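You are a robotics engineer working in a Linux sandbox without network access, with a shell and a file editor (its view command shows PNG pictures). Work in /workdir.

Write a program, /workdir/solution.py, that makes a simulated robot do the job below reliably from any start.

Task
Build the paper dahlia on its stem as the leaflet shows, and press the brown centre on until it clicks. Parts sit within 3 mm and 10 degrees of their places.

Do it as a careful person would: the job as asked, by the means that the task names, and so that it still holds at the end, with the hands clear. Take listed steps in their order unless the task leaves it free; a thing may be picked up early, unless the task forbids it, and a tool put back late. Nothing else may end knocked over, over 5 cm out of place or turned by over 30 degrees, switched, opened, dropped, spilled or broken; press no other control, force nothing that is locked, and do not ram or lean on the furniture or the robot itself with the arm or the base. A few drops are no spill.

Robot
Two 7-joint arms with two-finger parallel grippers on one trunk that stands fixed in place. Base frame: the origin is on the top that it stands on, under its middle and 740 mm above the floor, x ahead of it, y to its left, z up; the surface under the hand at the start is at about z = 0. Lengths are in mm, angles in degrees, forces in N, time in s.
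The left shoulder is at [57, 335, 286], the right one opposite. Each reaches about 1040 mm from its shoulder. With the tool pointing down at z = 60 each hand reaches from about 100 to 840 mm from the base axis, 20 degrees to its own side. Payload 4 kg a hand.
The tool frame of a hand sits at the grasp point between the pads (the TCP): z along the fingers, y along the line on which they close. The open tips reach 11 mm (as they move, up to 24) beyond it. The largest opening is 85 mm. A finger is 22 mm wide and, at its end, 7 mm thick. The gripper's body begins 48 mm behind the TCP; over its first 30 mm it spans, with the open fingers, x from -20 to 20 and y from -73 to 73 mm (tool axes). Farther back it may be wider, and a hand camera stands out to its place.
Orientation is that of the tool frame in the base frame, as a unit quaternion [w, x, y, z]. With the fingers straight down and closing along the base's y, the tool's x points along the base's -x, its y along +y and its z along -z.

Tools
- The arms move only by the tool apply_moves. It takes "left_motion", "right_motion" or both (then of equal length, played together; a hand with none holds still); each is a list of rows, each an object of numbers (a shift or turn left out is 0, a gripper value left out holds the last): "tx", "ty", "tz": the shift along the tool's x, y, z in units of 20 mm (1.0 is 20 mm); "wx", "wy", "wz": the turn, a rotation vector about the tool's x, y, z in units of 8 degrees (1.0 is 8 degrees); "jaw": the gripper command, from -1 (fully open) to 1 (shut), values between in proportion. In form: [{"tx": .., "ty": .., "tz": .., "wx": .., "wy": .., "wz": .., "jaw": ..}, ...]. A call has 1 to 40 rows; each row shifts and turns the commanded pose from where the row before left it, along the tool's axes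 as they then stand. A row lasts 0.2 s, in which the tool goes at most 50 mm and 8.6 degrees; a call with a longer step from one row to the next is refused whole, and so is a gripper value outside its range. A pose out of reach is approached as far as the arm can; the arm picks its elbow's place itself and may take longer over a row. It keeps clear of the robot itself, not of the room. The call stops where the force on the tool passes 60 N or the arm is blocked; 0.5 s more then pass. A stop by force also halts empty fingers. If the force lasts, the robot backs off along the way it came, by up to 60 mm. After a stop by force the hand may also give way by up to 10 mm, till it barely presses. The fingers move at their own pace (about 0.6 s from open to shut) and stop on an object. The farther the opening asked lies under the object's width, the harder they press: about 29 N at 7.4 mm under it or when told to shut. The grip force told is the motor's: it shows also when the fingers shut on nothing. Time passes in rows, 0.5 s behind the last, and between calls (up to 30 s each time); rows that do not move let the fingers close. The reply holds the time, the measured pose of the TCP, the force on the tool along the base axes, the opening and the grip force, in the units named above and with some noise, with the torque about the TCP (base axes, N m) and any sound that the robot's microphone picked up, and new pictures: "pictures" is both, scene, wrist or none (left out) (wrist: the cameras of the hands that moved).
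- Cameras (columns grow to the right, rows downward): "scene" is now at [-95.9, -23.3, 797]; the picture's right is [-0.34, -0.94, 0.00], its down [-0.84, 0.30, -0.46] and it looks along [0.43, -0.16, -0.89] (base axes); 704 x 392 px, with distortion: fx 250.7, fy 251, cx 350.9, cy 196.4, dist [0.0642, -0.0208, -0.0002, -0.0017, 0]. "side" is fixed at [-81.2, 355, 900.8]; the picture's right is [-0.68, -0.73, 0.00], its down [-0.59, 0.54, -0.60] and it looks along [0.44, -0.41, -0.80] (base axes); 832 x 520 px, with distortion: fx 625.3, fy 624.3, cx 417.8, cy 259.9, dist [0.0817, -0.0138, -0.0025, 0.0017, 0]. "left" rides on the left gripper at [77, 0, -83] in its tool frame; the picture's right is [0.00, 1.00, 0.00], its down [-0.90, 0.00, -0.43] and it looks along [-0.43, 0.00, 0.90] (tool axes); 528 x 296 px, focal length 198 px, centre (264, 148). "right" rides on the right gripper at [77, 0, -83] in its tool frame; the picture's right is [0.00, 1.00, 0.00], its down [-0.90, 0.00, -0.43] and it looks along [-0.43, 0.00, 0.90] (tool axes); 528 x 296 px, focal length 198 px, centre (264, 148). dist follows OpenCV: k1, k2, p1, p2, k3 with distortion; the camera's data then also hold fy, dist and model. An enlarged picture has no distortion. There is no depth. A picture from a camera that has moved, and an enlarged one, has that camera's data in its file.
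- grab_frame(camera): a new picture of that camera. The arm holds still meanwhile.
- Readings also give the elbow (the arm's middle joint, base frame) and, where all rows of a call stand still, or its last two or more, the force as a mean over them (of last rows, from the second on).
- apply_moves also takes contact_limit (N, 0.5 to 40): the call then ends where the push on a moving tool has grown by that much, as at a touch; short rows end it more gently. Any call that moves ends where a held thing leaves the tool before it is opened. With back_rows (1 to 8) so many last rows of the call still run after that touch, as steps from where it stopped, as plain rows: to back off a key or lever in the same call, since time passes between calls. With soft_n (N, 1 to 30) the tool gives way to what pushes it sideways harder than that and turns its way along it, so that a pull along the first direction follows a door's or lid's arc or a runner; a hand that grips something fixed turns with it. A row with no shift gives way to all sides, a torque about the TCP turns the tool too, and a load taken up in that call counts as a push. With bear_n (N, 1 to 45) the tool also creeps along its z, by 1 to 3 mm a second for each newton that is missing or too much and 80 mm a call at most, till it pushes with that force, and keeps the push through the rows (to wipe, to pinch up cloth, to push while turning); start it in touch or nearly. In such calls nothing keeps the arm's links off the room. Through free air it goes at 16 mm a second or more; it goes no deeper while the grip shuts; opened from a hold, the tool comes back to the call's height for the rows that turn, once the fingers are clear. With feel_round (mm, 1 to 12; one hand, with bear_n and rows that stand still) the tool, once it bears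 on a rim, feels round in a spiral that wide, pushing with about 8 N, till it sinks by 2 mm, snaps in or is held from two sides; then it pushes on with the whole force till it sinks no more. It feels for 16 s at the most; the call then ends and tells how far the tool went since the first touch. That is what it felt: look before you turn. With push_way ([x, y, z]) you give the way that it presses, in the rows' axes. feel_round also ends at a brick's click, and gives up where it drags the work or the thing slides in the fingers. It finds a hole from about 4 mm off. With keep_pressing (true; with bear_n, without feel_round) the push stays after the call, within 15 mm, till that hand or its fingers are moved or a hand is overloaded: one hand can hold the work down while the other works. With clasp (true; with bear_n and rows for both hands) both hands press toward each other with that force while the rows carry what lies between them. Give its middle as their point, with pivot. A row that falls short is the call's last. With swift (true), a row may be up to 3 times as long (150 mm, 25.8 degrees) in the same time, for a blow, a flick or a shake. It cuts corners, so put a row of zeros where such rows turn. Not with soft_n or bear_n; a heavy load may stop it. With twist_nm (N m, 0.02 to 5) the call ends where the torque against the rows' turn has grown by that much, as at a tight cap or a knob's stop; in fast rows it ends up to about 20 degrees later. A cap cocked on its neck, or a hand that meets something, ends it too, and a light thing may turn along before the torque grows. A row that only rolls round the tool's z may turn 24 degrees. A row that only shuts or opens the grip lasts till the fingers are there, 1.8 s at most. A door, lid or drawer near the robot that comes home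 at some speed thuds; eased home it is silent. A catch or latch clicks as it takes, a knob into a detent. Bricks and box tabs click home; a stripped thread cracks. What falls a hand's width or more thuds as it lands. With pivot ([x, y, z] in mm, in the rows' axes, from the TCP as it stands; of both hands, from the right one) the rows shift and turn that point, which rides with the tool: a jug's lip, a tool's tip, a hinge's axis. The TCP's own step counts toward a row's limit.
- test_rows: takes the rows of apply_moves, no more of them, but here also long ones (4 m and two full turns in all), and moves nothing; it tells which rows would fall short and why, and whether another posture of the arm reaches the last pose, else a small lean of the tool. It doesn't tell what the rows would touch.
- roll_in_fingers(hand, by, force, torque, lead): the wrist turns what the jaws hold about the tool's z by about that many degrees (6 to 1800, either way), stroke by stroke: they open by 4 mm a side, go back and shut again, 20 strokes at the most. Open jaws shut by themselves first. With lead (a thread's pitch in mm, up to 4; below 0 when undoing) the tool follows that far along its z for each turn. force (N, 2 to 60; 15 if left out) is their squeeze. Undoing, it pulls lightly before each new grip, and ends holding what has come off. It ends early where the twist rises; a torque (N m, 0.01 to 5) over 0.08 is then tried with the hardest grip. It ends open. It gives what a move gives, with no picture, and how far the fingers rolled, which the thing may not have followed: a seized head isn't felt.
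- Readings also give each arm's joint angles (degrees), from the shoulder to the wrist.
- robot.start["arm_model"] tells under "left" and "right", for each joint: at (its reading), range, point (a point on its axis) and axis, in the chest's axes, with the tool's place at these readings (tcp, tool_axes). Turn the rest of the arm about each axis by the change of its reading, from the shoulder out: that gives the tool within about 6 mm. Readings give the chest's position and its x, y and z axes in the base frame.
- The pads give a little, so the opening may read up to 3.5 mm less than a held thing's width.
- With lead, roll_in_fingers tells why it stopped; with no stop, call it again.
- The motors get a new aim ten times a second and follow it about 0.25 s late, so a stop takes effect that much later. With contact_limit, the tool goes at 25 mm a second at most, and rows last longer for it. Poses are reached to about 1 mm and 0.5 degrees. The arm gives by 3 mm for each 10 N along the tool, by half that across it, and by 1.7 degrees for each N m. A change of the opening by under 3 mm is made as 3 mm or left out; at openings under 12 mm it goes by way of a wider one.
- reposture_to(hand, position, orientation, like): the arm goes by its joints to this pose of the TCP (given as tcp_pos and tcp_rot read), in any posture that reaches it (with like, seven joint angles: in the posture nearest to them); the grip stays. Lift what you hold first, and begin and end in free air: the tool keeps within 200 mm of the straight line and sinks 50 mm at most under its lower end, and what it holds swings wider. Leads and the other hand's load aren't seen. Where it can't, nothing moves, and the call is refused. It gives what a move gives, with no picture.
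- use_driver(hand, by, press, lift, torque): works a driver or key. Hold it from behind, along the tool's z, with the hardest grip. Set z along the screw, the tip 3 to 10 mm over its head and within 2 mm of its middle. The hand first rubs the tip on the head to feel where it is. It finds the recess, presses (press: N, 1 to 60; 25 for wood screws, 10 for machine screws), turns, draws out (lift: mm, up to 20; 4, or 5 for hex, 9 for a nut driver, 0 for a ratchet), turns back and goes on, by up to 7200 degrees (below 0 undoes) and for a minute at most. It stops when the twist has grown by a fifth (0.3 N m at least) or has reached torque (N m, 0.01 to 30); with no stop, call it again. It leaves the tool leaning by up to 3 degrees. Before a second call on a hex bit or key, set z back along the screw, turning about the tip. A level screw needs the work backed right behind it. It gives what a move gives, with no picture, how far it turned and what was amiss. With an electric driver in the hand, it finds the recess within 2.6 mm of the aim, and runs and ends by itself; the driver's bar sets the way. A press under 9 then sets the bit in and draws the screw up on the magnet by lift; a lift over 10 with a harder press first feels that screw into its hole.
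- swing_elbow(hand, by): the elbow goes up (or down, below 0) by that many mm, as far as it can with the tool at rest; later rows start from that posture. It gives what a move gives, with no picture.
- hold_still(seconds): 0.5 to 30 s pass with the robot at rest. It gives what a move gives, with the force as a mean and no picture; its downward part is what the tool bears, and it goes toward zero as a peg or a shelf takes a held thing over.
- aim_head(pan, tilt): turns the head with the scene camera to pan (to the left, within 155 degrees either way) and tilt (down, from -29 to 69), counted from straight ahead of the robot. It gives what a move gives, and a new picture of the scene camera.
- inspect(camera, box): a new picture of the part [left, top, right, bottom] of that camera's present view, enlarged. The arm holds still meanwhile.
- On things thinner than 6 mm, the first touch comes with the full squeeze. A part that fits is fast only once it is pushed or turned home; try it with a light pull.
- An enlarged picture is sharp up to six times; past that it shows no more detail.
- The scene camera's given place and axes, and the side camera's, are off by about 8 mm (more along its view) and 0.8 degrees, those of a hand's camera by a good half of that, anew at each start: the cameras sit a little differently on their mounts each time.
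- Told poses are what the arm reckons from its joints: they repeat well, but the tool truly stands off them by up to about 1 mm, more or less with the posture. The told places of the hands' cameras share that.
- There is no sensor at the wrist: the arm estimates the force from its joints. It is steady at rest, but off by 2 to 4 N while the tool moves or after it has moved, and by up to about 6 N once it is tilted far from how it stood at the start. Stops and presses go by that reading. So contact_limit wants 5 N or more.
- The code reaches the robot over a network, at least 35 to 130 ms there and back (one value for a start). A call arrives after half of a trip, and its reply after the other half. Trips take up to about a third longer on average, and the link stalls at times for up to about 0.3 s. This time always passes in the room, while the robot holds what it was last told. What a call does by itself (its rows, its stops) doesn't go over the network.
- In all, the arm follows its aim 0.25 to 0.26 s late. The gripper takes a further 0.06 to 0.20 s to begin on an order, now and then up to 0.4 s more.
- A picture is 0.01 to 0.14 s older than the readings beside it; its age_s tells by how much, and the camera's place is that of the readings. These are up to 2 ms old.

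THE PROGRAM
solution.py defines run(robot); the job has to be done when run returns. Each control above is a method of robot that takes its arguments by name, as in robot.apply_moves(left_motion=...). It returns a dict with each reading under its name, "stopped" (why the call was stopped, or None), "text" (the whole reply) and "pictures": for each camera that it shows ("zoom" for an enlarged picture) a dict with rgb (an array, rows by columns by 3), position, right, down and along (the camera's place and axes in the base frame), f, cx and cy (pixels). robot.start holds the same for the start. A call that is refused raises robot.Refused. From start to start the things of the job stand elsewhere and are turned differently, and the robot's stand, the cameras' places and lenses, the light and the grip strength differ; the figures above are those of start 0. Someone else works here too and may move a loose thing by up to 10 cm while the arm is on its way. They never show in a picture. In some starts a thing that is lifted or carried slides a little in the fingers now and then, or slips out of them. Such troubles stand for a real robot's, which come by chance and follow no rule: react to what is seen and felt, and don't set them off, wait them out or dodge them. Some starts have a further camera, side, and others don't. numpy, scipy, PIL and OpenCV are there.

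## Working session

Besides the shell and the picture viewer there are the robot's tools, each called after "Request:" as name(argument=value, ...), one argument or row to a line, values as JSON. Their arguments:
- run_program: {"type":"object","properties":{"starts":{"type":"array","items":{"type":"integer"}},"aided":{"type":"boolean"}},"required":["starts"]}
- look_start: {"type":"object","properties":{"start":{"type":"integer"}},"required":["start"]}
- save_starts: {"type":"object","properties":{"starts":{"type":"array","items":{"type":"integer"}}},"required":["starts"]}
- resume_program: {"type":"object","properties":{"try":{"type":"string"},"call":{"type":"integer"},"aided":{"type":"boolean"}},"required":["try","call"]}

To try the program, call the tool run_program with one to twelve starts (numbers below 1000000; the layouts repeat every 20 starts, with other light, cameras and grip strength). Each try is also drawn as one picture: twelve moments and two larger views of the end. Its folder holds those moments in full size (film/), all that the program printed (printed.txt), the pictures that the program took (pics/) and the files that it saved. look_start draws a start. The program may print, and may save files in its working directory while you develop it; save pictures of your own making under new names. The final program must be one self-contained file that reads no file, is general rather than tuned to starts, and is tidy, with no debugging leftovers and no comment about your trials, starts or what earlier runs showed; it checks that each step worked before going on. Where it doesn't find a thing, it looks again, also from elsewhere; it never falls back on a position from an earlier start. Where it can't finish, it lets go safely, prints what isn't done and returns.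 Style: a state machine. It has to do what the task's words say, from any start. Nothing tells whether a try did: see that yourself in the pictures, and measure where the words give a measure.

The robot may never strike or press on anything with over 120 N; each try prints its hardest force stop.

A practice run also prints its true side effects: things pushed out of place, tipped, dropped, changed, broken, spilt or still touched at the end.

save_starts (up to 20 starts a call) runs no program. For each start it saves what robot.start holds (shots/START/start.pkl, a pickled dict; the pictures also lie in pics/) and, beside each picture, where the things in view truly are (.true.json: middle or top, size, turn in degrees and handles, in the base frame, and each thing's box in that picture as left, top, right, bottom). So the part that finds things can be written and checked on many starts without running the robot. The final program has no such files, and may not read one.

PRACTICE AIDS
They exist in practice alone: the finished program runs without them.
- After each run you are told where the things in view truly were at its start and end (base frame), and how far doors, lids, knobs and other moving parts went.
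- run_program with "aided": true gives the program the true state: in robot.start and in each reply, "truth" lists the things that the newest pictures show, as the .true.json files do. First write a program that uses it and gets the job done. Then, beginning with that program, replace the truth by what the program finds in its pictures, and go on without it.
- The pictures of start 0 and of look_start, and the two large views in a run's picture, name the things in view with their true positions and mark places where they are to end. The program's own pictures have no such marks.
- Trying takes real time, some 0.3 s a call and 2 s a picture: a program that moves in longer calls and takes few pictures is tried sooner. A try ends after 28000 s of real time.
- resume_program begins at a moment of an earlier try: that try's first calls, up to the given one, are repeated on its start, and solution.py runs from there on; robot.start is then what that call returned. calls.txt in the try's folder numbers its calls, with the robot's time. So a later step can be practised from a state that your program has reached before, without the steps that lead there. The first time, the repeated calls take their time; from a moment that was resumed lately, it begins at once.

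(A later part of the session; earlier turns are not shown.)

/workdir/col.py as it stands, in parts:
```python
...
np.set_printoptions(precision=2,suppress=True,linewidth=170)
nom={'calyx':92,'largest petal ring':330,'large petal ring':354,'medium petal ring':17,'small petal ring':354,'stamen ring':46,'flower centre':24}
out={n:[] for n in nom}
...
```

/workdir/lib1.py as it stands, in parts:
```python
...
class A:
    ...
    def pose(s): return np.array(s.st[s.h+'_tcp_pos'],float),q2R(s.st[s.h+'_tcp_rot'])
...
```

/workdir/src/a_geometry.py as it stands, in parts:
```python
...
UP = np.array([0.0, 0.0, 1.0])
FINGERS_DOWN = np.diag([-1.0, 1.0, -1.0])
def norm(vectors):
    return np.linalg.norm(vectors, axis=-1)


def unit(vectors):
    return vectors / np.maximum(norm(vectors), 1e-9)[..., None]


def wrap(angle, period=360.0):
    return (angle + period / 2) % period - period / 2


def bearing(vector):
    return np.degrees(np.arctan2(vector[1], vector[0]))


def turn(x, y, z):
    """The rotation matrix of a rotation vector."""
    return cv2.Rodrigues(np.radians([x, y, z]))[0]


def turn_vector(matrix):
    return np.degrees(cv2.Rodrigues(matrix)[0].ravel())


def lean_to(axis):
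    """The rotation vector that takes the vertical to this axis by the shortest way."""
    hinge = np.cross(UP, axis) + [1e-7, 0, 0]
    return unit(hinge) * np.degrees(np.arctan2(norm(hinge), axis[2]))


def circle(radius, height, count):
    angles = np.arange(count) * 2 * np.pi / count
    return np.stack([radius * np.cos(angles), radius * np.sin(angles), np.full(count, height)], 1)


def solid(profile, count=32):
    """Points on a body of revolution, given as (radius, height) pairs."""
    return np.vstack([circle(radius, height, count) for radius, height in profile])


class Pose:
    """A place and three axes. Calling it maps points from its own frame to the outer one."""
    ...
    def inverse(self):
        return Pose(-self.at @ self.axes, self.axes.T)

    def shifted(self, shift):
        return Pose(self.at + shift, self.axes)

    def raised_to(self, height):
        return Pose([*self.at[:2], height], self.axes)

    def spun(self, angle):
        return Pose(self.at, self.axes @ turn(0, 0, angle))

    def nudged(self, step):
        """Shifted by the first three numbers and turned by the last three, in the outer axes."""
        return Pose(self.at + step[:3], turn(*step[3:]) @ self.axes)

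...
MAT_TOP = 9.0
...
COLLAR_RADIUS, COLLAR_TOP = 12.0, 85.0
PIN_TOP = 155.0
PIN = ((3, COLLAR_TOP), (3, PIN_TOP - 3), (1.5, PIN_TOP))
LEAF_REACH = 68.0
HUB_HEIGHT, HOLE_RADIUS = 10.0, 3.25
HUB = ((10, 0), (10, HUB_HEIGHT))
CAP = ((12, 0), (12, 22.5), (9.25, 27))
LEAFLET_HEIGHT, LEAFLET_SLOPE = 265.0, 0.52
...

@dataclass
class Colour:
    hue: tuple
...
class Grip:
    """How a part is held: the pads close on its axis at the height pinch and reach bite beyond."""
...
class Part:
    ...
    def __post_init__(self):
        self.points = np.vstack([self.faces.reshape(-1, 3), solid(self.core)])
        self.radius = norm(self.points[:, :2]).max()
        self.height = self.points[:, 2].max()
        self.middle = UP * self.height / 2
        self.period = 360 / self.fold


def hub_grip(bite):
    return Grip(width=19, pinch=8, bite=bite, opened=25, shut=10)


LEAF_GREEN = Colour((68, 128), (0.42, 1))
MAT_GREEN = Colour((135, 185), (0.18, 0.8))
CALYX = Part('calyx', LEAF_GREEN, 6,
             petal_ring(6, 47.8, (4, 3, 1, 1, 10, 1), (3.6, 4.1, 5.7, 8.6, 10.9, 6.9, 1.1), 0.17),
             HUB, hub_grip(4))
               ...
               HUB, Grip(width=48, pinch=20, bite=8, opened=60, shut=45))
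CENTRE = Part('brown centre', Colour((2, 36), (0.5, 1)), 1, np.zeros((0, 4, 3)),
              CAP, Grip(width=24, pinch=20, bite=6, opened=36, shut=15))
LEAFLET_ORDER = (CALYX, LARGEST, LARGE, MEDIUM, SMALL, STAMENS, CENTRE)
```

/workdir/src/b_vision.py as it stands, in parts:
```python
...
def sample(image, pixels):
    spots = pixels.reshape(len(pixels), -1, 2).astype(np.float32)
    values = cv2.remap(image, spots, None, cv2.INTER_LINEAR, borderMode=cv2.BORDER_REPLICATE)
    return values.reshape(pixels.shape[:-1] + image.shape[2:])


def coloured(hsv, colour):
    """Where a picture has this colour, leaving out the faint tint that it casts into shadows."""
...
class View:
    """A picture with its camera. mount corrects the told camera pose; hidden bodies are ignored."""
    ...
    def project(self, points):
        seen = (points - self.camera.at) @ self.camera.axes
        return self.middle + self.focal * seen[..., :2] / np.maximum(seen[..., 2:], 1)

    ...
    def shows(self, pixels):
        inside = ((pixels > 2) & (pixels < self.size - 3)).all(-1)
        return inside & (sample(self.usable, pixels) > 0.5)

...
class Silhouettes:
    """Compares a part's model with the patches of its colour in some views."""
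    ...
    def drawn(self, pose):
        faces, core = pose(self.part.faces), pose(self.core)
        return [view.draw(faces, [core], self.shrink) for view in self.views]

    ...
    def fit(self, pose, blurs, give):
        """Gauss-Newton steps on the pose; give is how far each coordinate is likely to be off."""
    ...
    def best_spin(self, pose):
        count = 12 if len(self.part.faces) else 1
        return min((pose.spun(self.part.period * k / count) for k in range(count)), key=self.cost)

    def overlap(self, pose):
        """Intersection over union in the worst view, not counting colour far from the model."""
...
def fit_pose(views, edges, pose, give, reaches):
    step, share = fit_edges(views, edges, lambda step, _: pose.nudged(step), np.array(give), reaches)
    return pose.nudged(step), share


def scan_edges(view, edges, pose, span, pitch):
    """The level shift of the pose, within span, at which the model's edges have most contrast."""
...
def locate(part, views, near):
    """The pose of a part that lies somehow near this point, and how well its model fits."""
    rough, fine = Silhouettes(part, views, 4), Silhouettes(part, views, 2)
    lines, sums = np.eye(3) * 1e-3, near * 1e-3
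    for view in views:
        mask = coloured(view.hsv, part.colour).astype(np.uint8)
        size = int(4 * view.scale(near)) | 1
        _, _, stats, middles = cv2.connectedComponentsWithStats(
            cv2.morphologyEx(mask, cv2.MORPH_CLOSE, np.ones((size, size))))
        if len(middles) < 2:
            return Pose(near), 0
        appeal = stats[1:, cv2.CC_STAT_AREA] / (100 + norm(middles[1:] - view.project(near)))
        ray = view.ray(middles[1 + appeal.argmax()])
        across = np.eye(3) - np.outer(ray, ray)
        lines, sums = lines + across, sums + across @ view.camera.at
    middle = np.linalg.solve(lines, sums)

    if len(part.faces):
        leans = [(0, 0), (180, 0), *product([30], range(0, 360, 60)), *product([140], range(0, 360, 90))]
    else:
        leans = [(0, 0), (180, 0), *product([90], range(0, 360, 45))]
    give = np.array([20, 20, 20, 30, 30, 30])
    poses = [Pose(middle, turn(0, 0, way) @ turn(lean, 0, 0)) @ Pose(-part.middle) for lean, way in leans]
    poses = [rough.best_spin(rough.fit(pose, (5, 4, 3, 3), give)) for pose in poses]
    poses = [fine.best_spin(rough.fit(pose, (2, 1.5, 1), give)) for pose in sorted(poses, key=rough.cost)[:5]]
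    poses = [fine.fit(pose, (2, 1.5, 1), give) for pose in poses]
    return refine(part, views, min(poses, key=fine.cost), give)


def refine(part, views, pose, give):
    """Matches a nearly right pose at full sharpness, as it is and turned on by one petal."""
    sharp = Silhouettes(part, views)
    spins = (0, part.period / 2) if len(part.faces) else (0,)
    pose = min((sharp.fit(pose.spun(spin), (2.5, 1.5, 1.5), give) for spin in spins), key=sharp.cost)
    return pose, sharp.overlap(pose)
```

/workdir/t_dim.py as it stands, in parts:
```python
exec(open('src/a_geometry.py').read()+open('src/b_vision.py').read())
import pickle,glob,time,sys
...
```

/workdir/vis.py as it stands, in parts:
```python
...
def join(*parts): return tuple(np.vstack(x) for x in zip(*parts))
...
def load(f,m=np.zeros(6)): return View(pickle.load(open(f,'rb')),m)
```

```bash
cd /workdir && python3 - <<'E'
s=open('src/a_geometry.py').read()
s=s.replace("CAP = ((12, 0), (12, 22.5), (9.25, 27))","CAP = ((11.9, 0.4), (11.9, 20.8), (9, 25.5))").replace("10.0, 3.25","10.0, 3.2").replace("Grip(width=19,","Grip(width=20,")
open('src/a_geometry.py','w').write(s)
E
cat > t_cap.py <<'E'
exec(open('src/a_geometry.py').read()+open('src/b_vision.py').read())
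import pickle,glob,time,sys
np.set_printoptions(precision=2,suppress=True,linewidth=170)
for R in ('runs/010_start7','runs/010_start11'):
    part=CENTRE; fs=sorted(glob.glob(f'{R}/obj_flower_*.pkl')); h=fs[0].split('_')[-2]; D=[pickle.load(open(f,'rb')) for f in fs]
    V=[View(d,np.load(f'{R}/mount_{h}.npy')) for d in D]
    t=[t for t in D[0]['truth'] if t['name'].split()[0]=='flower'][0]
    for ks in ((0,1),(0,3),(2,3),(0,4)):
        W=[V[k] for k in ks]; pose,iou=locate(part,W,np.array(t['centre'])+[8,-6,0]); print(ks,pose.at,lean_to(pose.axis),iou)
        for p in (pose,pose@Pose(2*part.middle,turn(180,0,0))):
            p2,sh=fit_pose(W,cap_edges,p,(3,3,3,6,6,6),(2,1.5,1,.5,.3)); print('     ',p2.at,lean_to(p2.axis),sh,Silhouettes(part,W).overlap(p2))
E
python3 t_cap.py; grep -h -A3 -i "fall short" runs/009_start6/printed.txt | head -8 | cut -c1-900; sed -n 1,12p runs/009_start6/calls.txt | cut -c1-200; grep -n "snap" runs/009_start6/printed.txt | cut -c1-600
```

```text
(0, 1) [449.46 272.92   9.42] [1.95 0.25 0.  ] 0.9739988
      [449.42 272.53   9.43] [-0.26  0.69  0.  ] 0.6615384615384615 0.96702224
      [449.76 272.36  31.03] [-175.3   -39.28    0.  ] 0.4807692307692308 0.9499766
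(0, 3) [449.74 273.17   8.76] [ 0.77 -0.19  0.  ] 0.9719856
      [449.58 272.84   9.05] [0.09 0.32 0.  ] 0.6923076923076923 0.97045237
      [449.76 272.43  30.58] [-178.29   -6.17    0.  ] 0.36538461538461536 0.93375325
(2, 3) [449.18 273.04   9.01] [0.36 1.14 0.  ] 0.91982174
      [449.61 272.88   9.06] [-0.19 -0.12  0.  ] 0.8615384615384616 0.91322595
      [449.25 272.91  31.1 ] [ -0.98 179.45   0.  ] 0.38846153846153847 0.90146136
(0, 4) [449.55 273.18   8.95] [ 1.4  -0.11  0.  ] 0.96712965
      [449.87 270.84  15.89] [ 0.02 -0.27  0.  ] 0.6153846153846154 0.8964129
      [449.84 270.55  37.06] [-178.3     7.17    0.  ] 0.5423076923076923 0.9098104
(0, 1) [373.55 248.32   9.85] [ 2.71 -0.25  0.  ] 0.9786388
      [373.55 247.86   9.66] [-0.09 -0.12  0.  ] 0.9153846153846154 0.9653514
      [373.42 247.67  31.24] [-141.25  110.8     0.  ] 0.573076923076923 0.9614329
(0, 3) [373.53 248.52   8.9 ] [ 1.17 -0.48  0.  ] 0.97494733
      [373.26 248.24   9.1 ] [0.26 0.42 0.  ] 0.7923076923076923 0.9724823
      [373.42 247.75  30.71] [-178.6   -15.09    0.  ] 0.38846153846153847 0.92601824
(2, 3) [373.25 248.48   9.02] [0.58 0.29 0.  ] 0.9715992
      [373.36 248.34   9.06] [0.15 0.07 0.  ] 0.9576923076923077 0.9680763
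      [373.26 248.29  31.34] [-72.24 164.5    0.  ] 0.34615384615384615 0.9555775
(0, 4) [373.52 248.29  29.19] [-178.01   12.54    0.  ] 0.9723759
      [373.35 246.95  33.7 ] [-168.58   57.58    0.  ] 0.5538461538461539 0.94218314
      [373.35 246.81  13.47] [-0.04  0.05  0.  ] 0.8 0.912096
{'stopped': None, 'text': 'right hand would fall short: row 2, 3 (row 2: joint 4 at its end (1 is at the shoulder); short by 88.0 mm and 0.0 degrees; no clear posture reaches the last pose from here; it does with the tool turned by [-14.0, 4.0, 0.0] degrees about the base axes)', 'right hand would fall short': 'row 2, 3 (row 2: joint 4 at its end (1 is at the shoulder); short by 88.0 mm and 0.0 degrees; no clear posture reaches the last pose from here; it does with the tool turned by [-14.0, 4.0, 0.0] degrees about the base axes)', 'truth': [{'name': 'calyx', 'centre': [265.0, -187.0, 14.0], 'size': [112.0, 98.0, 10.0], 'yaw': -172.0, 'tilt': 0, 'foot_top_z': [9.0, 19.0]}, {'name': 'largest petal ring', 'centre': [415.0, 152.0, 16.0], 'size': [156.0, 158.0, 13.0], 'yaw': -90.0, 'tilt': 0, 'foot_top_z': [9.0, 22.0]}, {'name': 'large petal ring', 'centre': [455.0, -208.0, 20.0], 'size': [1
right hand would fall short: row 1, 2 (row 1: the arm would meet the robot's body; short by 46.0 mm and 0.0 degrees; no clear posture reaches the last pose from here; it does with the tool turned by [-21.0, 21.0, 0.0] degrees about the base axes)
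fine 2 right t 10.3 cmd [ 264.4 -186.4   46.7] [264.9, -187.1, 47.0] F [0.9, -0.3, 1.1] w 26.4 0.1  []
down right t 12.4 cmd [ 265. -187.   37.] [264.7, -187.5, 37.4] F [-1.0, -0.3, 2.1] w 26.4 0.0  []
jaw 10 right t 13.3 cmd [ 265. -187.   37.] [265.5, -187.6, 37.5] F [-0.6, -0.1, 1.6] w 19.1 36.6  []
1 1.0 s apply_moves
2 2.3 s apply_moves
3 2.4 s test_rows
4 2.5 s test_rows
5 4.6 s apply_moves
6 6.1 s apply_moves
7 7.7 s hold_still
8 7.8 s inspect
9 8.7 s apply_moves
10 9.5 s apply_moves
11 10.3 s apply_moves
12 12.4 s apply_moves
84:bear 20 left t 260.9 cmd [315.2 -24.9 190.6] [315.2, -24.9, 190.6] F [-2.0, 3.8, 19.4] w 24.1 41.4  ['heard: snap']
85:['chest axes: [[1.0, 0.0, 0.0002], [0.0, 1.0, 0.0], [-0.0002, 0.0, 1.0]]', 'head pan, tilt: [5.0, 61.2]', 'heard: snap'] ['stopped', 'text', 'time', 'left_tcp_pos', 'left_tcp_rot', 'left_ft_force', 'left_mean force', 'left_ft_torque', 'left_width', 'left_grasp_force', 'left_joint angles', 'left_elbow', 'right_tcp_pos', 'right_tcp_rot', 'right_ft_force', 'right_mean force', 'right_ft_torque', 'right_width', 'right_grasp_force', 'right_joint angles', 'right_elbow', "left joints allow a turn about the tool's z of", 'chest position', 'chest axes', 'head pan, tilt', 'heard', 'truth', 'pictures']
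```

```bash
cd /workdir && python3 - <<'E'
s=open('src/a_geometry.py').read()
s=s.replace("Colour((2, 36), (0.5, 1)), 1, np.zeros","Colour((2, 36), (0.5, 1)), 360, np.zeros")
s=s.replace("LEAF_REACH = 68.0\n","LEAVES = np.array(list(product((-72, 72), (-22, 22), (35, 75)))) @ turn(0, 0, 22).T\n")
s=s.replace("        self.period = 360 / self.fold\n","        self.period = 360 / self.fold\n        self.is_ring = len(self.faces) > 0\n")
s=s.replace("@dataclass\nclass Part","@dataclass(eq=False)\nclass Part")
open('src/a_geometry.py','w').write(s)
s=open('src/b_vision.py').read()
s=s.replace("count = 12 if len(self.part.faces) else 1","count = 12 if self.part.is_ring else 1").replace("    if len(part.faces):\n","    if part.is_ring:\n")
i=s.index("def refine(")
s=s[:i]+'''def refine(part, views, pose, give):
    """Matches a nearly right pose at full sharpness, and the pose that looks most like it."""
    sharp, blurs = Silhouettes(part, views), (3, 2, 1.5)
    if part.is_ring:
        twins = pose, pose.spun(part.period / 2)
        pose = min((sharp.fit(twin, blurs, give) for twin in twins), key=sharp.cost)
    else:
        twins = pose, pose @ Pose(2 * part.middle, turn(180, 0, 0))
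        fits = [fit_pose(views, cap_edges, sharp.fit(twin, blurs, give), np.minimum(give, 6),
                         (2, 1.5, 1, 0.5, 0.3)) for twin in twins]
        pose, _ = max(fits, key=lambda fit: fit[1])
    return pose, sharp.overlap(pose)

'''
open('src/b_vision.py','w').write(s)
E
cat > src/c_room.py <<'E'

# ---------------------------------------------------------------------------------------------
# The table
# ---------------------------------------------------------------------------------------------

class Setback(Exception):
    """A step has not worked."""


class TopView:
    """A view redrawn as a map of the table."""

    PITCH = 2.0
    GRID = np.stack(np.meshgrid(np.arange(40, 700, PITCH), np.arange(-640, 640, PITCH), MAT_TOP,
                                indexing='ij'), -1)[:, :, 0]

    def __init__(self, view):
        pixels = view.project(self.GRID)
        self.shown = view.shows(pixels)
        self.hsv = cv2.cvtColor(sample(view.image, pixels) / 255, cv2.COLOR_RGB2HSV)
        self.whiteness = self.hsv[..., 2] * (1 - self.hsv[..., 1])

    def patches(self, mask, gap, speck):
        """The points of each patch, largest first, with gaps closed and specks removed."""
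        def disc(size):
            return cv2.getStructuringElement(cv2.MORPH_ELLIPSE, (int(size / self.PITCH) | 1,) * 2)

        mask = cv2.morphologyEx((mask & self.shown).astype(np.uint8), cv2.MORPH_CLOSE, disc(gap))
        count, labels = cv2.connectedComponents(cv2.morphologyEx(mask, cv2.MORPH_OPEN, disc(speck)))
        return sorted((self.GRID[labels == k] for k in range(1, count)), key=len, reverse=True)

    def whiteness_near(self, point):
        return np.median(self.whiteness[norm(self.GRID - point) < 45])

    def sightings(self, part):
        """The places where this part may lie, the likeliest first."""
        def oddness(patch):
            return abs(np.log(len(patch) * self.PITCH ** 2 / (2.8 * part.radius ** 2)))

        patches = self.patches(coloured(self.hsv, part.colour), gap=0.4 * part.radius, speck=10)
        return [patch.mean(0) + part.middle for patch in sorted(patches, key=oddness) if oddness(patch) < 1.6]


class Room:
    """Where the mat, the stand, the leaflet and the parts are."""

    ROBOT_POSTS = (((57, 335), 50, 0, 335), ((57, -335), 50, 0, 335), ((0, 0), 60, 0, 800))

    def __init__(self, view):
        top = TopView(view)
        self.mat, self.mat_reach = self.find_mat(top)
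        self.stand = self.find_stand(top, view)
        self.leaflet, self.leaflet_reach = self.find_leaflet(top)
        self.built, self.loose = [], {}

    @staticmethod
    def find_mat(top):
        patches = top.patches(coloured(top.hsv, MAT_GREEN), gap=20, speck=30)
        if not patches:
            raise Setback('the mat is not in sight')
        middle, sides, angle = cv2.minAreaRect(patches[0][:, :2].astype(np.float32))
        to_the_right = wrap(angle + 90 * (sides[1] > sides[0]) + 90, 180) - 90
        return Pose([*middle, MAT_TOP]).spun(to_the_right), np.sort(sides)[::-1] / 2

    def find_stand(self, top, view):
        """The stand is the green thing over a pale foot. It stands square on the mat."""
        greens = [patch.mean(0) for patch in top.patches(coloured(top.hsv, LEAF_GREEN), 30, 10)]
        greens = [point for point in greens if self.mat_margin(point) > 0]
        leaves = max(greens, key=top.whiteness_near, default=None)
        if leaves is None or top.whiteness_near(leaves) < 1.3 * np.median(top.whiteness):
            raise Setback('the stand is not in sight')
        ray = leaves - view.camera.at
        under = leaves + ray * [1, 1, 0] * LEAVES[:, 2].mean() / ray[2]
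        return scan_edges(view, stand_edges, Pose(under, self.mat.axes), 30, 2)

    def find_leaflet(self, top):
        """The pose of the middle of the leaflet's lower edge, and half its width."""
        level = (top.whiteness_near(self.stand.at) + np.median(top.whiteness)) / 2
        paper = (top.whiteness > level) & (top.hsv[..., 1] < 0.3) & (top.GRID[..., 0] > self.stand.at[0] + 100)
        patches = top.patches(paper, gap=30, speck=20)
        if not patches:
            raise Setback('the leaflet is not in sight')
        sheet = patches[0]
        sides = sheet[sheet[:, 0] < sheet[:, 0].min() + 40, 1]
        lanes = np.unique(sides)[10:-10]
        fronts = np.array([sheet[sheet[:, 1] == lane, 0].min() for lane in lanes])
        half = len(lanes) // 2
        slope = np.median((fronts[-half:] - fronts[:half]) / (lanes[-half:] - lanes[:half]))
        middle = [np.median(fronts - slope * (lanes - lanes.mean())), lanes.mean(), 0]
        return Pose(middle).spun(-np.degrees(np.arctan(slope))), np.ptp(sides) / 2

    def move_stand_to(self, place):
        """Corrects the map by the stand's place as the hand cameras have measured it."""
        shift = place - self.stand.at
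        self.stand, self.mat, self.leaflet = (pose.shifted(shift) for pose in (self.stand, self.mat, self.leaflet))

    def mat_margin(self, point):
        return (self.mat_reach - np.abs(self.mat.inverse()(point)[:2])).min()

    def seat(self, part):
        return self.stand.shifted(UP * (COLLAR_TOP + HUB_HEIGHT * LEAFLET_ORDER.index(part)))

    def flower_radius(self):
        return max([norm(LEAVES[:, :2]).max()] + [part.radius for part in self.built])

    def leaflet_body(self):
        corners = product((-self.leaflet_reach - 10, self.leaflet_reach + 10), (0, LEAFLET_HEIGHT + 10))
        return self.leaflet([(LEAFLET_SLOPE * height, side, height) for side, height in corners])

    def flower_bodies(self):
        stem = solid(((COLLAR_RADIUS, 0), (COLLAR_RADIUS, COLLAR_TOP), (5, PIN_TOP)))
        parts = [self.seat(part)(1.08 * part.points) for part in self.built]
        return [self.stand(stem), self.stand(LEAVES)] + parts

    def clearance(self, centres, radii, flower=True):
        """The least gap between these balls and what stands on the table or belongs to the robot."""
        posts = list(self.ROBOT_POSTS)
        posts += [(point[:2], part.radius + 5, 0, MAT_TOP + part.height) for part, point in self.loose.items()]
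        if flower:
            axis, floor = self.stand.at[:2], self.stand.at[2]
            posts += [(axis, 68, 0, floor + LEAVES[:, 2].max()), (axis, COLLAR_RADIUS, 0, floor + PIN_TOP)]
            posts += [(axis, part.radius, self.seat(part).at[2], self.seat(part).at[2] + part.height)
                      for part in self.built]
        gaps = []
        for axis, radius, low, high in posts:
            aside = np.maximum(norm(centres[..., :2] - axis) - radius, 0)
            gaps.append(np.hypot(aside, centres[..., 2] - np.clip(centres[..., 2], low, high)))
        x, y, z = np.moveaxis(self.leaflet.inverse()(centres), -1, 0)
        outside = [(LEAFLET_SLOPE * z - x) / np.hypot(1, LEAFLET_SLOPE), np.abs(y) - self.leaflet_reach,
                   z - LEAFLET_HEIGHT]
        gaps.append(norm(np.maximum(np.stack(outside, -1), 0)))
        return (np.min(gaps, 0) - radii).min(-1)

E
cat > src/d_arm.py <<'E'

# ---------------------------------------------------------------------------------------------
# The arms
#
# A hand's pose has its origin at the TCP, z towards the wrist and y along the closing line.
# ---------------------------------------------------------------------------------------------

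WIDE_OPEN = 85.0
TRAVEL_HEIGHT = 230.0
WRIST = np.array([0, 0, 309.4])
WRIST_RANGE = (252.0, 724.0)
HAND_CAMERA = Pose((-77, 0, 83), turn(0, 154.5, 0) @ turn(0, 0, 90))
HAND_FOCAL, HAND_PICTURE = 198.0, np.array([528, 296])
HAND_BALLS = np.array([(0, -40, 62, 26), (0, 40, 62, 26), (-82, -10, 92, 25), (-82, 10, 92, 25),
                       (-55, -25, 175, 30), (-55, 25, 175, 30), *product([0], [0], range(110, 340, 45), [48])])


def finger_length(opening):
    """How far the fingertips reach beyond the TCP."""
    return np.interp(opening, (19, 25, 40, 55, 70, 85), (24, 23.8, 22.6, 20, 16.2, 10.8))


def finger_bodies(opening):
    """Convex bodies around the fingers and their links."""
    tip, pad = -finger_length(opening), opening / 2
    finger = [(12, pad, tip - 1), (12, pad + 9, tip - 1), (10, pad + 17, tip + 6),
              (13, pad, tip + 40), (15, pad + 26, tip + 40)]
    links = [(20, pad, tip + 34), (20, pad + 26, tip + 34), (22, 5, 62), (22, 0.45 * pad + 58, 50)]
    return [np.vstack([np.multiply(body, (front, side, 1)) for front in (1, -1)])
            for body in (finger, links) for side in (1, -1)]


class Arm:
    def __init__(self, robot, side):
        self.robot, self.side = robot, side
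        self.sign = 1 if side == 'left' else -1
        self.shoulder = np.array([57, 335 * self.sign, 286])
        self.rest = Pose((400, 500 * self.sign, 420)).spun(70 * self.sign)
        self.mount = np.zeros(6)
        self.sounds = ''
        self.note(robot.start)

    def note(self, reply):
        w, *vector = reply[f'{self.side}_tcp_rot']
        angle = np.degrees(2 * np.arctan2(norm(vector), w))
        self.pose = Pose(reply[f'{self.side}_tcp_pos'], turn(*angle * unit(np.array(vector))) @ FINGERS_DOWN)
        self.opening = reply[f'{self.side}_width']
        self.last_joint = reply[f'{self.side}_joint angles'][-1]
        self.sounds += str(reply.get('heard', ''))

    def heading(self, pose):
        return bearing(pose(WRIST) - self.shoulder)

    def winding(self, pose):
        """How far the wrist is rolled from the end of its range: 0 to 360."""
        return self.sign * (pose.yaw - self.heading(pose)) % 360

    def wound(self, at, winding):
        """The upright hand at this place, with the wrist rolled that far."""
        return Pose(at).spun(self.heading(Pose(at)) + self.sign * winding)

    def slack(self, pose):
        """How far the wrist is from being too near the shoulder or too far from it."""
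        distance = norm(pose(WRIST) - self.shoulder)
        return min(distance - WRIST_RANGE[0], WRIST_RANGE[1] - distance)

    def rows(self, goals, step, angle):
        """Rows that lead through the goals and roll the wrist the way that its range allows."""
        here, rows = self.pose, []
        guess = self.heading(here) + self.sign * (180 - self.last_joint)
        yaw = guess + wrap(here.yaw - guess)
        for goal in goals:
            roll = wrap(goal.yaw - yaw)
            if abs(roll) > 30:
                roll = self.heading(goal) + self.sign * self.winding(goal) - yaw
            start, lean, shift = here.at, lean_to(here.axis), goal.at - here.at
            tip = lean_to(goal.axis) - lean
            count = int(max(norm(shift) / step, (abs(roll) + norm(tip)) / angle)) + 1
            for share in np.arange(1, count + 1) / count:
                there = Pose(start + share * shift, turn(*lean + share * tip)).spun(yaw + share * roll)
                change = here.inverse() @ there
                numbers = [*FINGERS_DOWN @ change.at / 20, *FINGERS_DOWN @ turn_vector(change.axes) / 8]
                rows.append(dict(zip(('tx', 'ty', 'tz', 'wx', 'wy', 'wz'), map(float, numbers))))
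                here = there
            yaw += roll
        return rows

    def play(self, rows, **limits):
        """Returns why the rows were stopped, or None."""
        for first in range(0, len(rows), 40):
            reply = self.robot.apply_moves(**{f'{self.side}_motion': rows[first:first + 40]}, **limits)
            self.note(reply)
            if reply['stopped']:
                return reply['stopped']
        return None

    def reaches(self, *goals):
        reply = self.robot.test_rows(**{f'{self.side}_motion': self.rows(goals, 150, 40)})
        return 'short' not in reply['text']

    def go(self, *goals, step=45):
        stopped = self.play(self.rows(goals, step, 8))
        if stopped:
            raise Setback(f'the {self.side} arm was stopped: {stopped}')
        if norm(goals[-1].at - self.pose.at) > 25:
            raise Setback(f'the {self.side} arm fell short')

    def travel(self, goal, step=45):
        """Goes to a goal at travel height or above, rising to that height first."""
        rise = [self.pose.raised_to(TRAVEL_HEIGHT)] if self.pose.at[2] < TRAVEL_HEIGHT - 10 else []
        self.go(*rise, goal, step=step)

    def park(self):
        if norm(self.pose.at - self.rest.at) > 30:
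            self.travel(self.rest)

    def settle(self, goal):
        """Creeps up on a nearby goal, against the friction of the joints."""
        for _ in range(6):
            error = goal.at - self.pose.at
            if norm(error) < 0.45 and norm(turn_vector(goal.axes @ self.pose.axes.T)) < 0.6:
                return
            self.go(goal.shifted(-0.25 * error * (norm(error) < 2)), step=10)

    def feel(self, shift, limit=6):
        """Shifts the hand gently and returns how much of the way a touch has left undone."""
        goal, way, left = self.pose.shifted(shift), unit(shift), np.inf
        for _ in range(4):
            stopped = self.play(self.rows([goal], 2, 2), contact_limit=limit)
            before, left = left, (goal.at - self.pose.at) @ way
            if not stopped or left < 2.5 or before - left < 1:
                break
            self.go(self.pose.shifted(-3 * way))
        return left

    def set_opening(self, opening):
        if abs(opening - self.opening) > 2:
            self.play([{'jaw': float(1 - 2 * opening / WIDE_OPEN)}])

    def holds(self, part):
        return part.grip.shut + 1.2 < self.opening < part.grip.width + 3

    def look(self, point=None, radius=None, hidden=()):
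        """A view from the hand's camera, enlarged around the point if there is one."""
        self.note(self.robot.hold_still(seconds=0.5))
        if point is None:
            picture = self.robot.grab_frame(camera=self.side)['pictures'][self.side]
        else:
            x, y, depth = (self.pose @ HAND_CAMERA).inverse()(point)
            middle = np.clip(HAND_PICTURE / 2 + HAND_FOCAL * np.array([x, y]) / depth, 0, HAND_PICTURE)
            half = max(HAND_FOCAL * radius / depth, 25)
            box = np.clip([middle - half, middle + half], 0, HAND_PICTURE).round().astype(int)
            picture = self.robot.inspect(camera=self.side, box=box.ravel().tolist())['pictures']['zoom']
        fingers = [self.pose(body) for body in finger_bodies(self.opening)]
        return View(picture, self.mount, [*hidden, *fingers])

E
cat > src/e_job.py <<'E'

# ---------------------------------------------------------------------------------------------
# The job
# ---------------------------------------------------------------------------------------------

class State(Enum):
    SURVEY = auto()
    CALIBRATE = auto()
    FIND = auto()
    EXAMINE = auto()
    GRASP = auto()
    LIFT = auto()
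    SET_DOWN = auto()
    ALIGN = auto()
    THREAD = auto()
    SEAT = auto()
    VERIFY = auto()
    REGRIP = auto()
    PRESS = auto()
    RECOVER = auto()
    DONE = auto()
    GIVEN_UP = auto()


MOST_SETBACKS = 10
GOOD_OVERLAP = 0.75
MOST_SKEW = 14.0
WORKING_WINDING = 100.0
BACK_OFF = 45.0
GRASP_SKEWS = (0, 4, 8, 12, 16, 20, 25, 30, 35, 40, 45, 50, 60, 75, 90)
PRESSES = (25, 32, 40)
CALIBRATION_SHOTS = ((85, (0, 0, 40)), (45, (50, 0, 60)), (85, (0, 60, 60)), (85, (0, -60, 60)),
                     (130, (0, 0, 40)), (175, (50, 0, 100)), (225, (0, 0, 40)))


def grasp_of(part, spin, skew):
    """The hand's pose in the part's frame: spun about its axis and skewed about the closing line."""
    grip = part.grip
    pinch = Pose(UP * grip.pinch, turn(0, 0, spin) @ turn(0, skew, 0))
    return pinch @ Pose(UP * (finger_length(grip.width) - grip.bite))


class Builder:
    """The state machine. Each state is a method that returns the next state."""

    def __init__(self, robot):
        self.robot = robot
        self.arms = [Arm(robot, 'left'), Arm(robot, 'right')]
        self.arm = self.arms[0]
        self.room = None
        self.calibrated = False
        self.scene_shift = np.zeros(3)
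        self.todo = list(LEAFLET_ORDER)
        self.setbacks = 0
        self.leads = iter(())
        self.views = []
        self.found = None
        self.held = None
        self.clicked = False

    @property
    def part(self):
        return self.todo[0]

    def run(self):
        state = State.SURVEY
        while state not in (State.DONE, State.GIVEN_UP):
            try:
                state = getattr(self, state.name.lower())()
            except (Setback, self.robot.Refused) as setback:
                print(f'{self.part.name}, {state.name.lower()}: {setback}')
                self.setbacks += 1
                state = State.RECOVER if self.setbacks <= MOST_SETBACKS else State.GIVEN_UP
        self.withdraw()
        if state is State.DONE:
            print('The dahlia is built and its centre has clicked on.')
        else:
            print('Not done: ' + ', '.join(part.name for part in self.todo))

    # States ------------------------------------------------------------------------------------

    def survey(self):
        self.room = Room(self.look_from_head())
        return State.CALIBRATE

    def calibrate(self):
        """Each hand looks at the stem from several sides, to learn its place and its camera's mount."""
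        rough, places = self.room.stand, []
        for arm in self.arms:
            self.use(arm)
            arm.mount = np.zeros(6)
            arm.travel(arm.wound(rough(UP * (PIN_TOP + 150)), 85))
            views = [arm.look(rough(UP * 95), 110)]
            rough = scan_edges(views[0], stand_edges, rough, 36, 2)
            for winding, (x, y, z) in CALIBRATION_SHOTS:
                arm.go(arm.wound(rough(UP * PIN_TOP), winding) @ Pose((x, y, z)))
                views.append(arm.look(rough(UP * (PIN_TOP - 25)), 35))
            arm.mount, stand, share = calibrate(views, rough)
            if share < 0.45:
                raise Setback('the views of the stem do not agree')
            places.append(stand.at)
            rough = stand
        if norm(places[0] - places[1]) > 5:
            raise Setback('the hands do not agree on the place of the stem')
        for arm, place in zip(self.arms, places):
            arm.bias = place - np.mean(places, 0)
        self.scene_shift = np.mean(places, 0) - self.room.stand.at
        self.room.move_stand_to(np.mean(places, 0))
        self.calibrated = True
        return State.FIND

    def find(self):
        top = TopView(self.look_from_head(self.fixtures()))
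        others = {part: top.sightings(part) for part in self.todo[1:]}
        self.room.loose = {part: places[0] for part, places in others.items() if places}
        self.leads = self.search(top)
        return State.EXAMINE

    def examine(self):
        """Measures the part from two sides at the next place where it may be."""
        lead = next(self.leads, None)
        if lead is None:
            raise Setback('it is nowhere in sight')
        arm = self.use(min(self.arms, key=lambda arm: norm(arm.shoulder - lead)))
        arm.set_opening(WIDE_OPEN)
        above = np.array([*lead[:2], max(TRAVEL_HEIGHT, lead[2] + 110)])
        windings = max(((winding, winding + 80) for winding in range(50, 240, 20)),
                       key=lambda pair: min(self.outlook(arm.wound(above, winding)) for winding in pair))
        hidden = self.fixtures() if lead[2] < COLLAR_TOP else self.lookalikes()
        self.views = []
        for winding in windings:
            arm.travel(arm.wound(above, winding))
            self.views.append(arm.look(lead, self.part.radius + 25, hidden))
        self.found, overlap = locate(self.part, self.views, lead)
        if overlap < GOOD_OVERLAP:
            return State.EXAMINE
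        return State.VERIFY if self.on_stem(self.found) else State.GRASP

    def grasp(self):
        part = self.part
        arm, hand = self.choose(self.grasp_options())
        grasp = self.found.inverse() @ hand
        arm.set_opening(part.grip.opened)
        arm.go(*self.way_in(hand)[:-1])

        view = arm.look(self.found(part.middle), part.radius + 12, self.lookalikes())
        pose, overlap = refine(part, [view, *self.views], self.found, np.full(6, 3.0))
        if overlap < GOOD_OVERLAP - 0.1:
            raise Setback('it has moved')
        pose = self.spun_like(self.sharpen(pose), self.found)

        hand = pose @ grasp
        arm.settle(hand.shifted(BACK_OFF * hand.axis))
        if arm.feel(hand.shifted(8 * hand.axis).at - arm.pose.at) > 3:
            raise Setback('something is in the way of the fingers')
        arm.settle(hand.shifted(8 * hand.axis))
        if arm.feel(-8 * hand.axis, limit=5) > part.grip.bite + 0.5:
            raise Setback('the fingers do not get deep enough')
        self.close_on(pose)
        return State.LIFT

    def lift(self):
        arm, stand = self.arm, self.room.stand
        way = [arm.pose.shifted(UP * 55)]
        outward = (self.found.at - stand.at) * [1, 1, 0]
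        missing = self.room.flower_radius() + self.part.radius + 12 - norm(outward)
        if missing > 0 and self.found.at[2] < COLLAR_TOP:
            way = [arm.pose.shifted(UP * 20), arm.pose.shifted(UP * 45 + missing * unit(outward))]
        arm.go(*way, step=12)
        arm.go(arm.pose.raised_to(max(TRAVEL_HEIGHT, arm.pose.at[2])), step=30)
        self.measure_held()
        return State.SET_DOWN if self.held.tilt > MOST_SKEW else State.ALIGN

    def set_down(self):
        """Puts a badly held part on a free spot of the mat, from where it can be taken straight."""
        arm, hand = self.choose(self.set_down_options())
        *approach, _, hand = self.way_in(hand)
        arm.go(*approach, hand.shifted(UP * 30), step=25)
        self.measure_held()
        lowest = (arm.pose @ self.held)(self.part.points)[:, 2].min()
        arm.feel(UP * (MAT_TOP - 0.5 - lowest), limit=5)
        self.let_go()
        self.setbacks += 1
        return State.FIND if self.setbacks <= MOST_SETBACKS else State.GIVEN_UP

    def align(self):
        """Brings the hole over the pin's tip, with the petals pointing as the leaflet shows."""
        arm, over = self.arm, self.room.stand(UP * (PIN_TOP + 6)) + self.arm.bias
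        hand = self.hand_for(over, arm.wound(over, WORKING_WINDING))
        arm.travel(hand.raised_to(max(TRAVEL_HEIGHT, hand.at[2] + 25)), step=30)
        for _ in range(5):
            arm.settle(self.hand_for(over, arm.pose))
            pose = self.measure_held()
            if self.held.tilt > MOST_SKEW + 6:
                return State.SET_DOWN
            if norm((pose.at - over)[:2]) < 0.6 and pose.tilt < 2 and abs(self.misturn(pose)) < 2:
                return State.THREAD
        raise Setback('it does not come to rest over the pin')

    def thread(self):
        arm, seat = self.arm, self.room.seat(self.part)
        arm.sounds = ''
        height = (arm.pose @ self.held).at[2]
        left = arm.feel(UP * (seat.at[2] + 3 - height), limit=8)
        self.check_held()
        if left > 3:
            raise Setback('it does not slide down the pin')
        return State.SEAT

    def seat(self):
        """Turns the part true just above its seat, lowers it and lets go."""
        arm, seat = self.arm, self.room.seat(self.part)
        for _ in range(3):
            pose = self.measure_held()
            if abs(self.misturn(pose)) < 2:
                break
            arm.go(Pose(pose.at).spun(-self.misturn(pose)) @ Pose(-pose.at) @ arm.pose, step=2)
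        arm.feel(UP * (seat.at[2] - 1 - pose.at[2]))
        self.let_go()
        return State.VERIFY

    def verify(self):
        arm, part, seat = self.arm, self.part, self.room.seat(self.part)
        self.clicked |= part is CENTRE and self.heard_click()
        arm.travel(arm.wound(seat.at + UP * 150, WORKING_WINDING))
        arm.set_opening(WIDE_OPEN)
        view = arm.look(seat(part.middle), part.radius + 15, self.lookalikes())
        start = Silhouettes(part, [view], 2).best_spin(seat.shifted(arm.bias))
        self.found, overlap = refine(part, [view], start, np.array([0.5, 0.5, 5, 3, 3, 10]))
        if overlap < GOOD_OVERLAP - 0.1 or not self.on_stem(self.found):
            raise Setback('it is not on the stem')
        if self.found.at[2] > seat.at[2] + (2.5 if part.is_ring else 5) or abs(self.misturn(self.found)) > 5:
            return State.REGRIP
        if part is CENTRE and not self.clicked:
            return State.PRESS
        self.room.built.append(self.todo.pop(0))
        self.setbacks = 0
        return State.FIND if self.todo else State.DONE

    def regrip(self):
        """Takes hold again of a part that sits too high on the stem or is turned wrongly."""
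        arm, part = self.arm, self.part
        self.setbacks += 1
        if self.setbacks > MOST_SETBACKS:
            return State.GIVEN_UP
        hand = Pose(self.found.at + grasp_of(part, 0, 0).at, arm.pose.axes)
        arm.set_opening(part.grip.opened)
        arm.settle(hand.shifted(UP * 30))
        if arm.feel(-30 * UP, limit=5) > part.grip.bite + 0.5:
            raise Setback('the fingers do not get deep enough')
        self.close_on(self.found)
        arm.go(arm.pose.shifted(UP * 3), step=2)
        return State.THREAD

    def press(self):
        """Presses on the top of the centre with the shut fingertips until it clicks."""
        arm = self.arm
        arm.set_opening(0)
        touch = Pose(self.found(UP * (CENTRE.height + finger_length(0))), arm.pose.axes)
        arm.settle(touch.shifted(UP * 8))
        arm.sounds = ''
        arm.feel(-11 * UP)
        for force in PRESSES:
            if not self.heard_click():
                arm.play([{'tz': 0.0}] * 6, bear_n=force)
        arm.play(arm.rows([arm.pose.shifted(UP * 45)], 10, 8))
        if not self.heard_click():
            raise Setback('it has not clicked')
        return State.VERIFY

    def recover(self):
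        """Gets the hand clear and picks the job up where it stands."""
        arm = self.arm
        if self.held is not None and arm.holds(self.part):
            arm.go(arm.pose.raised_to(max(TRAVEL_HEIGHT, arm.pose.at[2])), step=8)
            return State.ALIGN if self.setbacks % 3 else State.SET_DOWN
        self.held = None
        if arm.pose.at[2] < TRAVEL_HEIGHT - 10:
            arm.go(arm.pose.shifted(BACK_OFF * arm.pose.axis), step=10)
        return State.FIND if self.calibrated else State.SURVEY

    def withdraw(self):
        """Lets go of what is held, as low down as it safely can, and parks both arms."""
        steps = [self.set_down] if self.held is not None and self.arm.holds(self.part) else []
        for step in steps + [arm.park for arm in self.arms]:
            try:
                step()
            except (Setback, self.robot.Refused) as setback:
                print(f'While withdrawing: {setback}')

    # Looking -----------------------------------------------------------------------------------

    def look_from_head(self, hidden=()):
        for arm in self.arms:
            arm.park()
        pan = (0, 12, -12)[self.setbacks % 3]
        whole = View(self.robot.aim_head(pan=pan, tilt=60)['pictures']['scene'])
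        middle, half = whole.project(np.array([330, 0, 0])), whole.focal * [0.85, 0.45]
        box = np.clip([middle - half, middle + half], 0, whole.size).round().astype(int)
        picture = self.robot.inspect(camera='scene', box=box.ravel().tolist())['pictures']['zoom']
        return View(picture, np.append(self.scene_shift @ whole.camera.axes, np.zeros(3)), hidden)

    def fixtures(self):
        """The bodies that no loose part on the table can be seen through."""
        return [self.room.leaflet_body(), *self.room.flower_bodies()]

    def lookalikes(self):
        """The bodies that share a colour with the part."""
        leaves = [self.room.stand(LEAVES)] if self.part is CALYX else []
        return [self.room.leaflet_body(), *leaves]

    def search(self, top):
        """Yields places to examine: those seen from the head, the flower, those seen from the hands."""
        yield from top.sightings(self.part)[:3]
        yield self.room.seat(self.part)(UP * 20)
        for arm in self.arms:
            for x, y, winding in ((260, 420, 150), (300, 150, 240), (380, 170, 120), (200, 60, 60)):
                self.use(arm).travel(arm.wound((x, y * arm.sign, 320), winding))
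                arm.set_opening(WIDE_OPEN)
                yield from TopView(arm.look(hidden=self.fixtures())).sightings(self.part)[:2]

    def outlook(self, hand):
        """How well the camera of a hovering hand sees past the flower and keeps off the leaflet."""
        camera = hand(HAND_CAMERA.at)
        return min(norm((camera - self.room.stand.at)[:2]), 220) - 0.01 * camera[0]

    def sharpen(self, pose):
        """Corrects the part's place by an enlarged view of its core."""
        view = self.arm.look(pose(UP * self.part.core[-1][1] * 0.7), 24)
        edges, tilt = (hub_edges, 0.2) if self.part.is_ring else (cap_edges, 3)
        closer, share = fit_pose([view], edges, pose, (1, 1, 0.4, tilt, tilt, tilt), (1.5, 1, 0.5, 0.3))
        return closer if share > 0.35 else pose

    def measure_held(self):
        """Sees how the part sits in the fingers, and returns its pose."""
        arm, part = self.arm, self.part
        self.check_held()
        guess = arm.pose @ self.held
        view = arm.look(guess(part.middle), part.radius + 15, self.lookalikes())
        give = np.array([3, 3, 2, 8, 8, 8])
        pose, overlap = refine(part, [view], guess, give)
        if overlap < 0.88:
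            rough = Silhouettes(part, [view], 2)
            starts = [rough.best_spin(rough.fit(guess.nudged(np.append(np.zeros(3), skew * arm.pose.axes[:, 1])),
                                                (6, 4, 3, 2), 2 * give)) for skew in (-20, 0, 20)]
            other = refine(part, [view], min(starts, key=rough.cost), give)
            pose, overlap = max((pose, overlap), other, key=lambda fit: fit[1])
        self.check_held()
        if overlap < GOOD_OVERLAP - 0.15:
            raise Setback('it is not in the fingers as it should be')
        pose = self.sharpen(pose)
        self.held = arm.pose.inverse() @ pose
        return pose

    def on_stem(self, pose):
        x, y, z = self.room.stand.inverse()(pose.at)
        return np.hypot(x, y) < 4 and COLLAR_TOP - 5 < z < PIN_TOP and pose.tilt < 15

    def misturn(self, pose):
        return wrap(pose.yaw - self.room.stand.yaw, self.part.period)

    def spun_like(self, pose, other):
        """The same pose of the part, spun about its axis to be as near to the other as can be."""
        return pose.spun((pose.inverse() @ other).yaw - wrap((pose.inverse() @ other).yaw, self.part.period))

    def heard_click(self):
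        return any(word in self.arm.sounds for word in ('click', 'snap'))

    # Handling ----------------------------------------------------------------------------------

    def use(self, arm):
        if arm is not self.arm:
            self.arm.park()
            self.arm = arm
        return arm

    def close_on(self, pose):
        arm, part = self.arm, self.part
        arm.set_opening(part.grip.shut)
        if not arm.holds(part):
            arm.set_opening(part.grip.opened)
            raise Setback('the fingers have not closed on it')
        self.held = arm.pose.inverse() @ pose

    def check_held(self):
        if not self.arm.holds(self.part):
            raise Setback('it has left the fingers')

    def let_go(self):
        arm = self.arm
        arm.set_opening(self.part.grip.width + 7)
        self.held = None
        arm.go(arm.pose.shifted(BACK_OFF * arm.pose.axis), step=8)

    def hand_for(self, place, like):
        """The hand's pose, as near in turn to like as can be, that holds the part true at a place."""
        return self.spun_like(Pose(place, self.room.stand.axes), like @ self.held) @ self.held.inverse()

    @staticmethod
    def way_in(hand):
        """From travel height to the hand's pose, the last stretch along the fingers."""
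        before = hand.shifted(BACK_OFF * hand.axis)
        return before.raised_to(max(TRAVEL_HEIGHT, before.at[2])), before, hand

    def grasp_options(self):
        part, pose = self.part, self.found
        across = pose.axes.T @ np.cross(UP, pose.axis)
        level_pinch = bearing(across) - 90 if pose.tilt > 3 else 0
        floor = pose(part.points)[:, 2].min()
        most = 20 if part.grip.width < 22 else 90
        for spin, skew in product(range(0, 360, 15), {s * k for s in GRASP_SKEWS for k in (1, -1) if s <= most}):
            hand = pose @ grasp_of(part, level_pinch + spin, skew)
            tips = hand(finger_bodies(part.grip.width)[0] * [1, 1, 1]), hand(finger_bodies(part.grip.width)[1])
            if hand.tilt < 58 and np.vstack(tips)[:, 2].min() > floor - 2:
                for arm in self.arms:
                    yield abs(skew) + 10 * (abs(skew) > MOST_SKEW), arm, hand

    def set_down_options(self):
        part, room = self.part, self.room
        for x, y in product(range(-300, 301, 50), range(-100, 101, 50)):
            spot = room.mat((x, y, 0))
            gap = room.clearance(np.array([spot + UP * 20, spot + UP * 110]), part.radius)
            if gap < 15 or room.mat_margin(spot) < 30 or norm(spot - room.stand.at) < 150:
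                continue
            cost = 0.02 * norm(spot - self.arm.pose.at * [1, 1, 0]) + 0.1 * max(60 - gap, 0)
            cost += 0.3 * max(30 - max(arm.slack(Pose(spot + UP * 30)) for arm in self.arms), 0)
            for spin in range(0, 360, 20):
                yield cost, self.arm, Pose(spot).spun(spin) @ self.held.inverse()
            if not part.is_ring:
                outward = UP * 0 + [0, np.sign(spot[1] - room.stand.at[1]), 0]
                lying = Pose(spot + UP * part.radius, turn(*lean_to(outward))) @ Pose(-part.middle)
                for spin in range(0, 360, 10):
                    hand = lying.spun(spin) @ self.held.inverse()
                    if abs(hand.axes[2, 1]) < 0.1:
                        yield cost + 100, self.arm, hand

    def choose(self, options):
        """The cheapest of the (cost, arm, hand pose) options that is clear and that the arm can reach."""
        rated = []
        for cost, arm, hand in options:
            entry, before, _ = way = self.way_in(hand)
            slack, winding = min(arm.slack(pose) for pose in way[1:]), arm.winding(hand)
            if slack < 0 or not 40 < winding < 320 or hand.tilt > 58:
                continue
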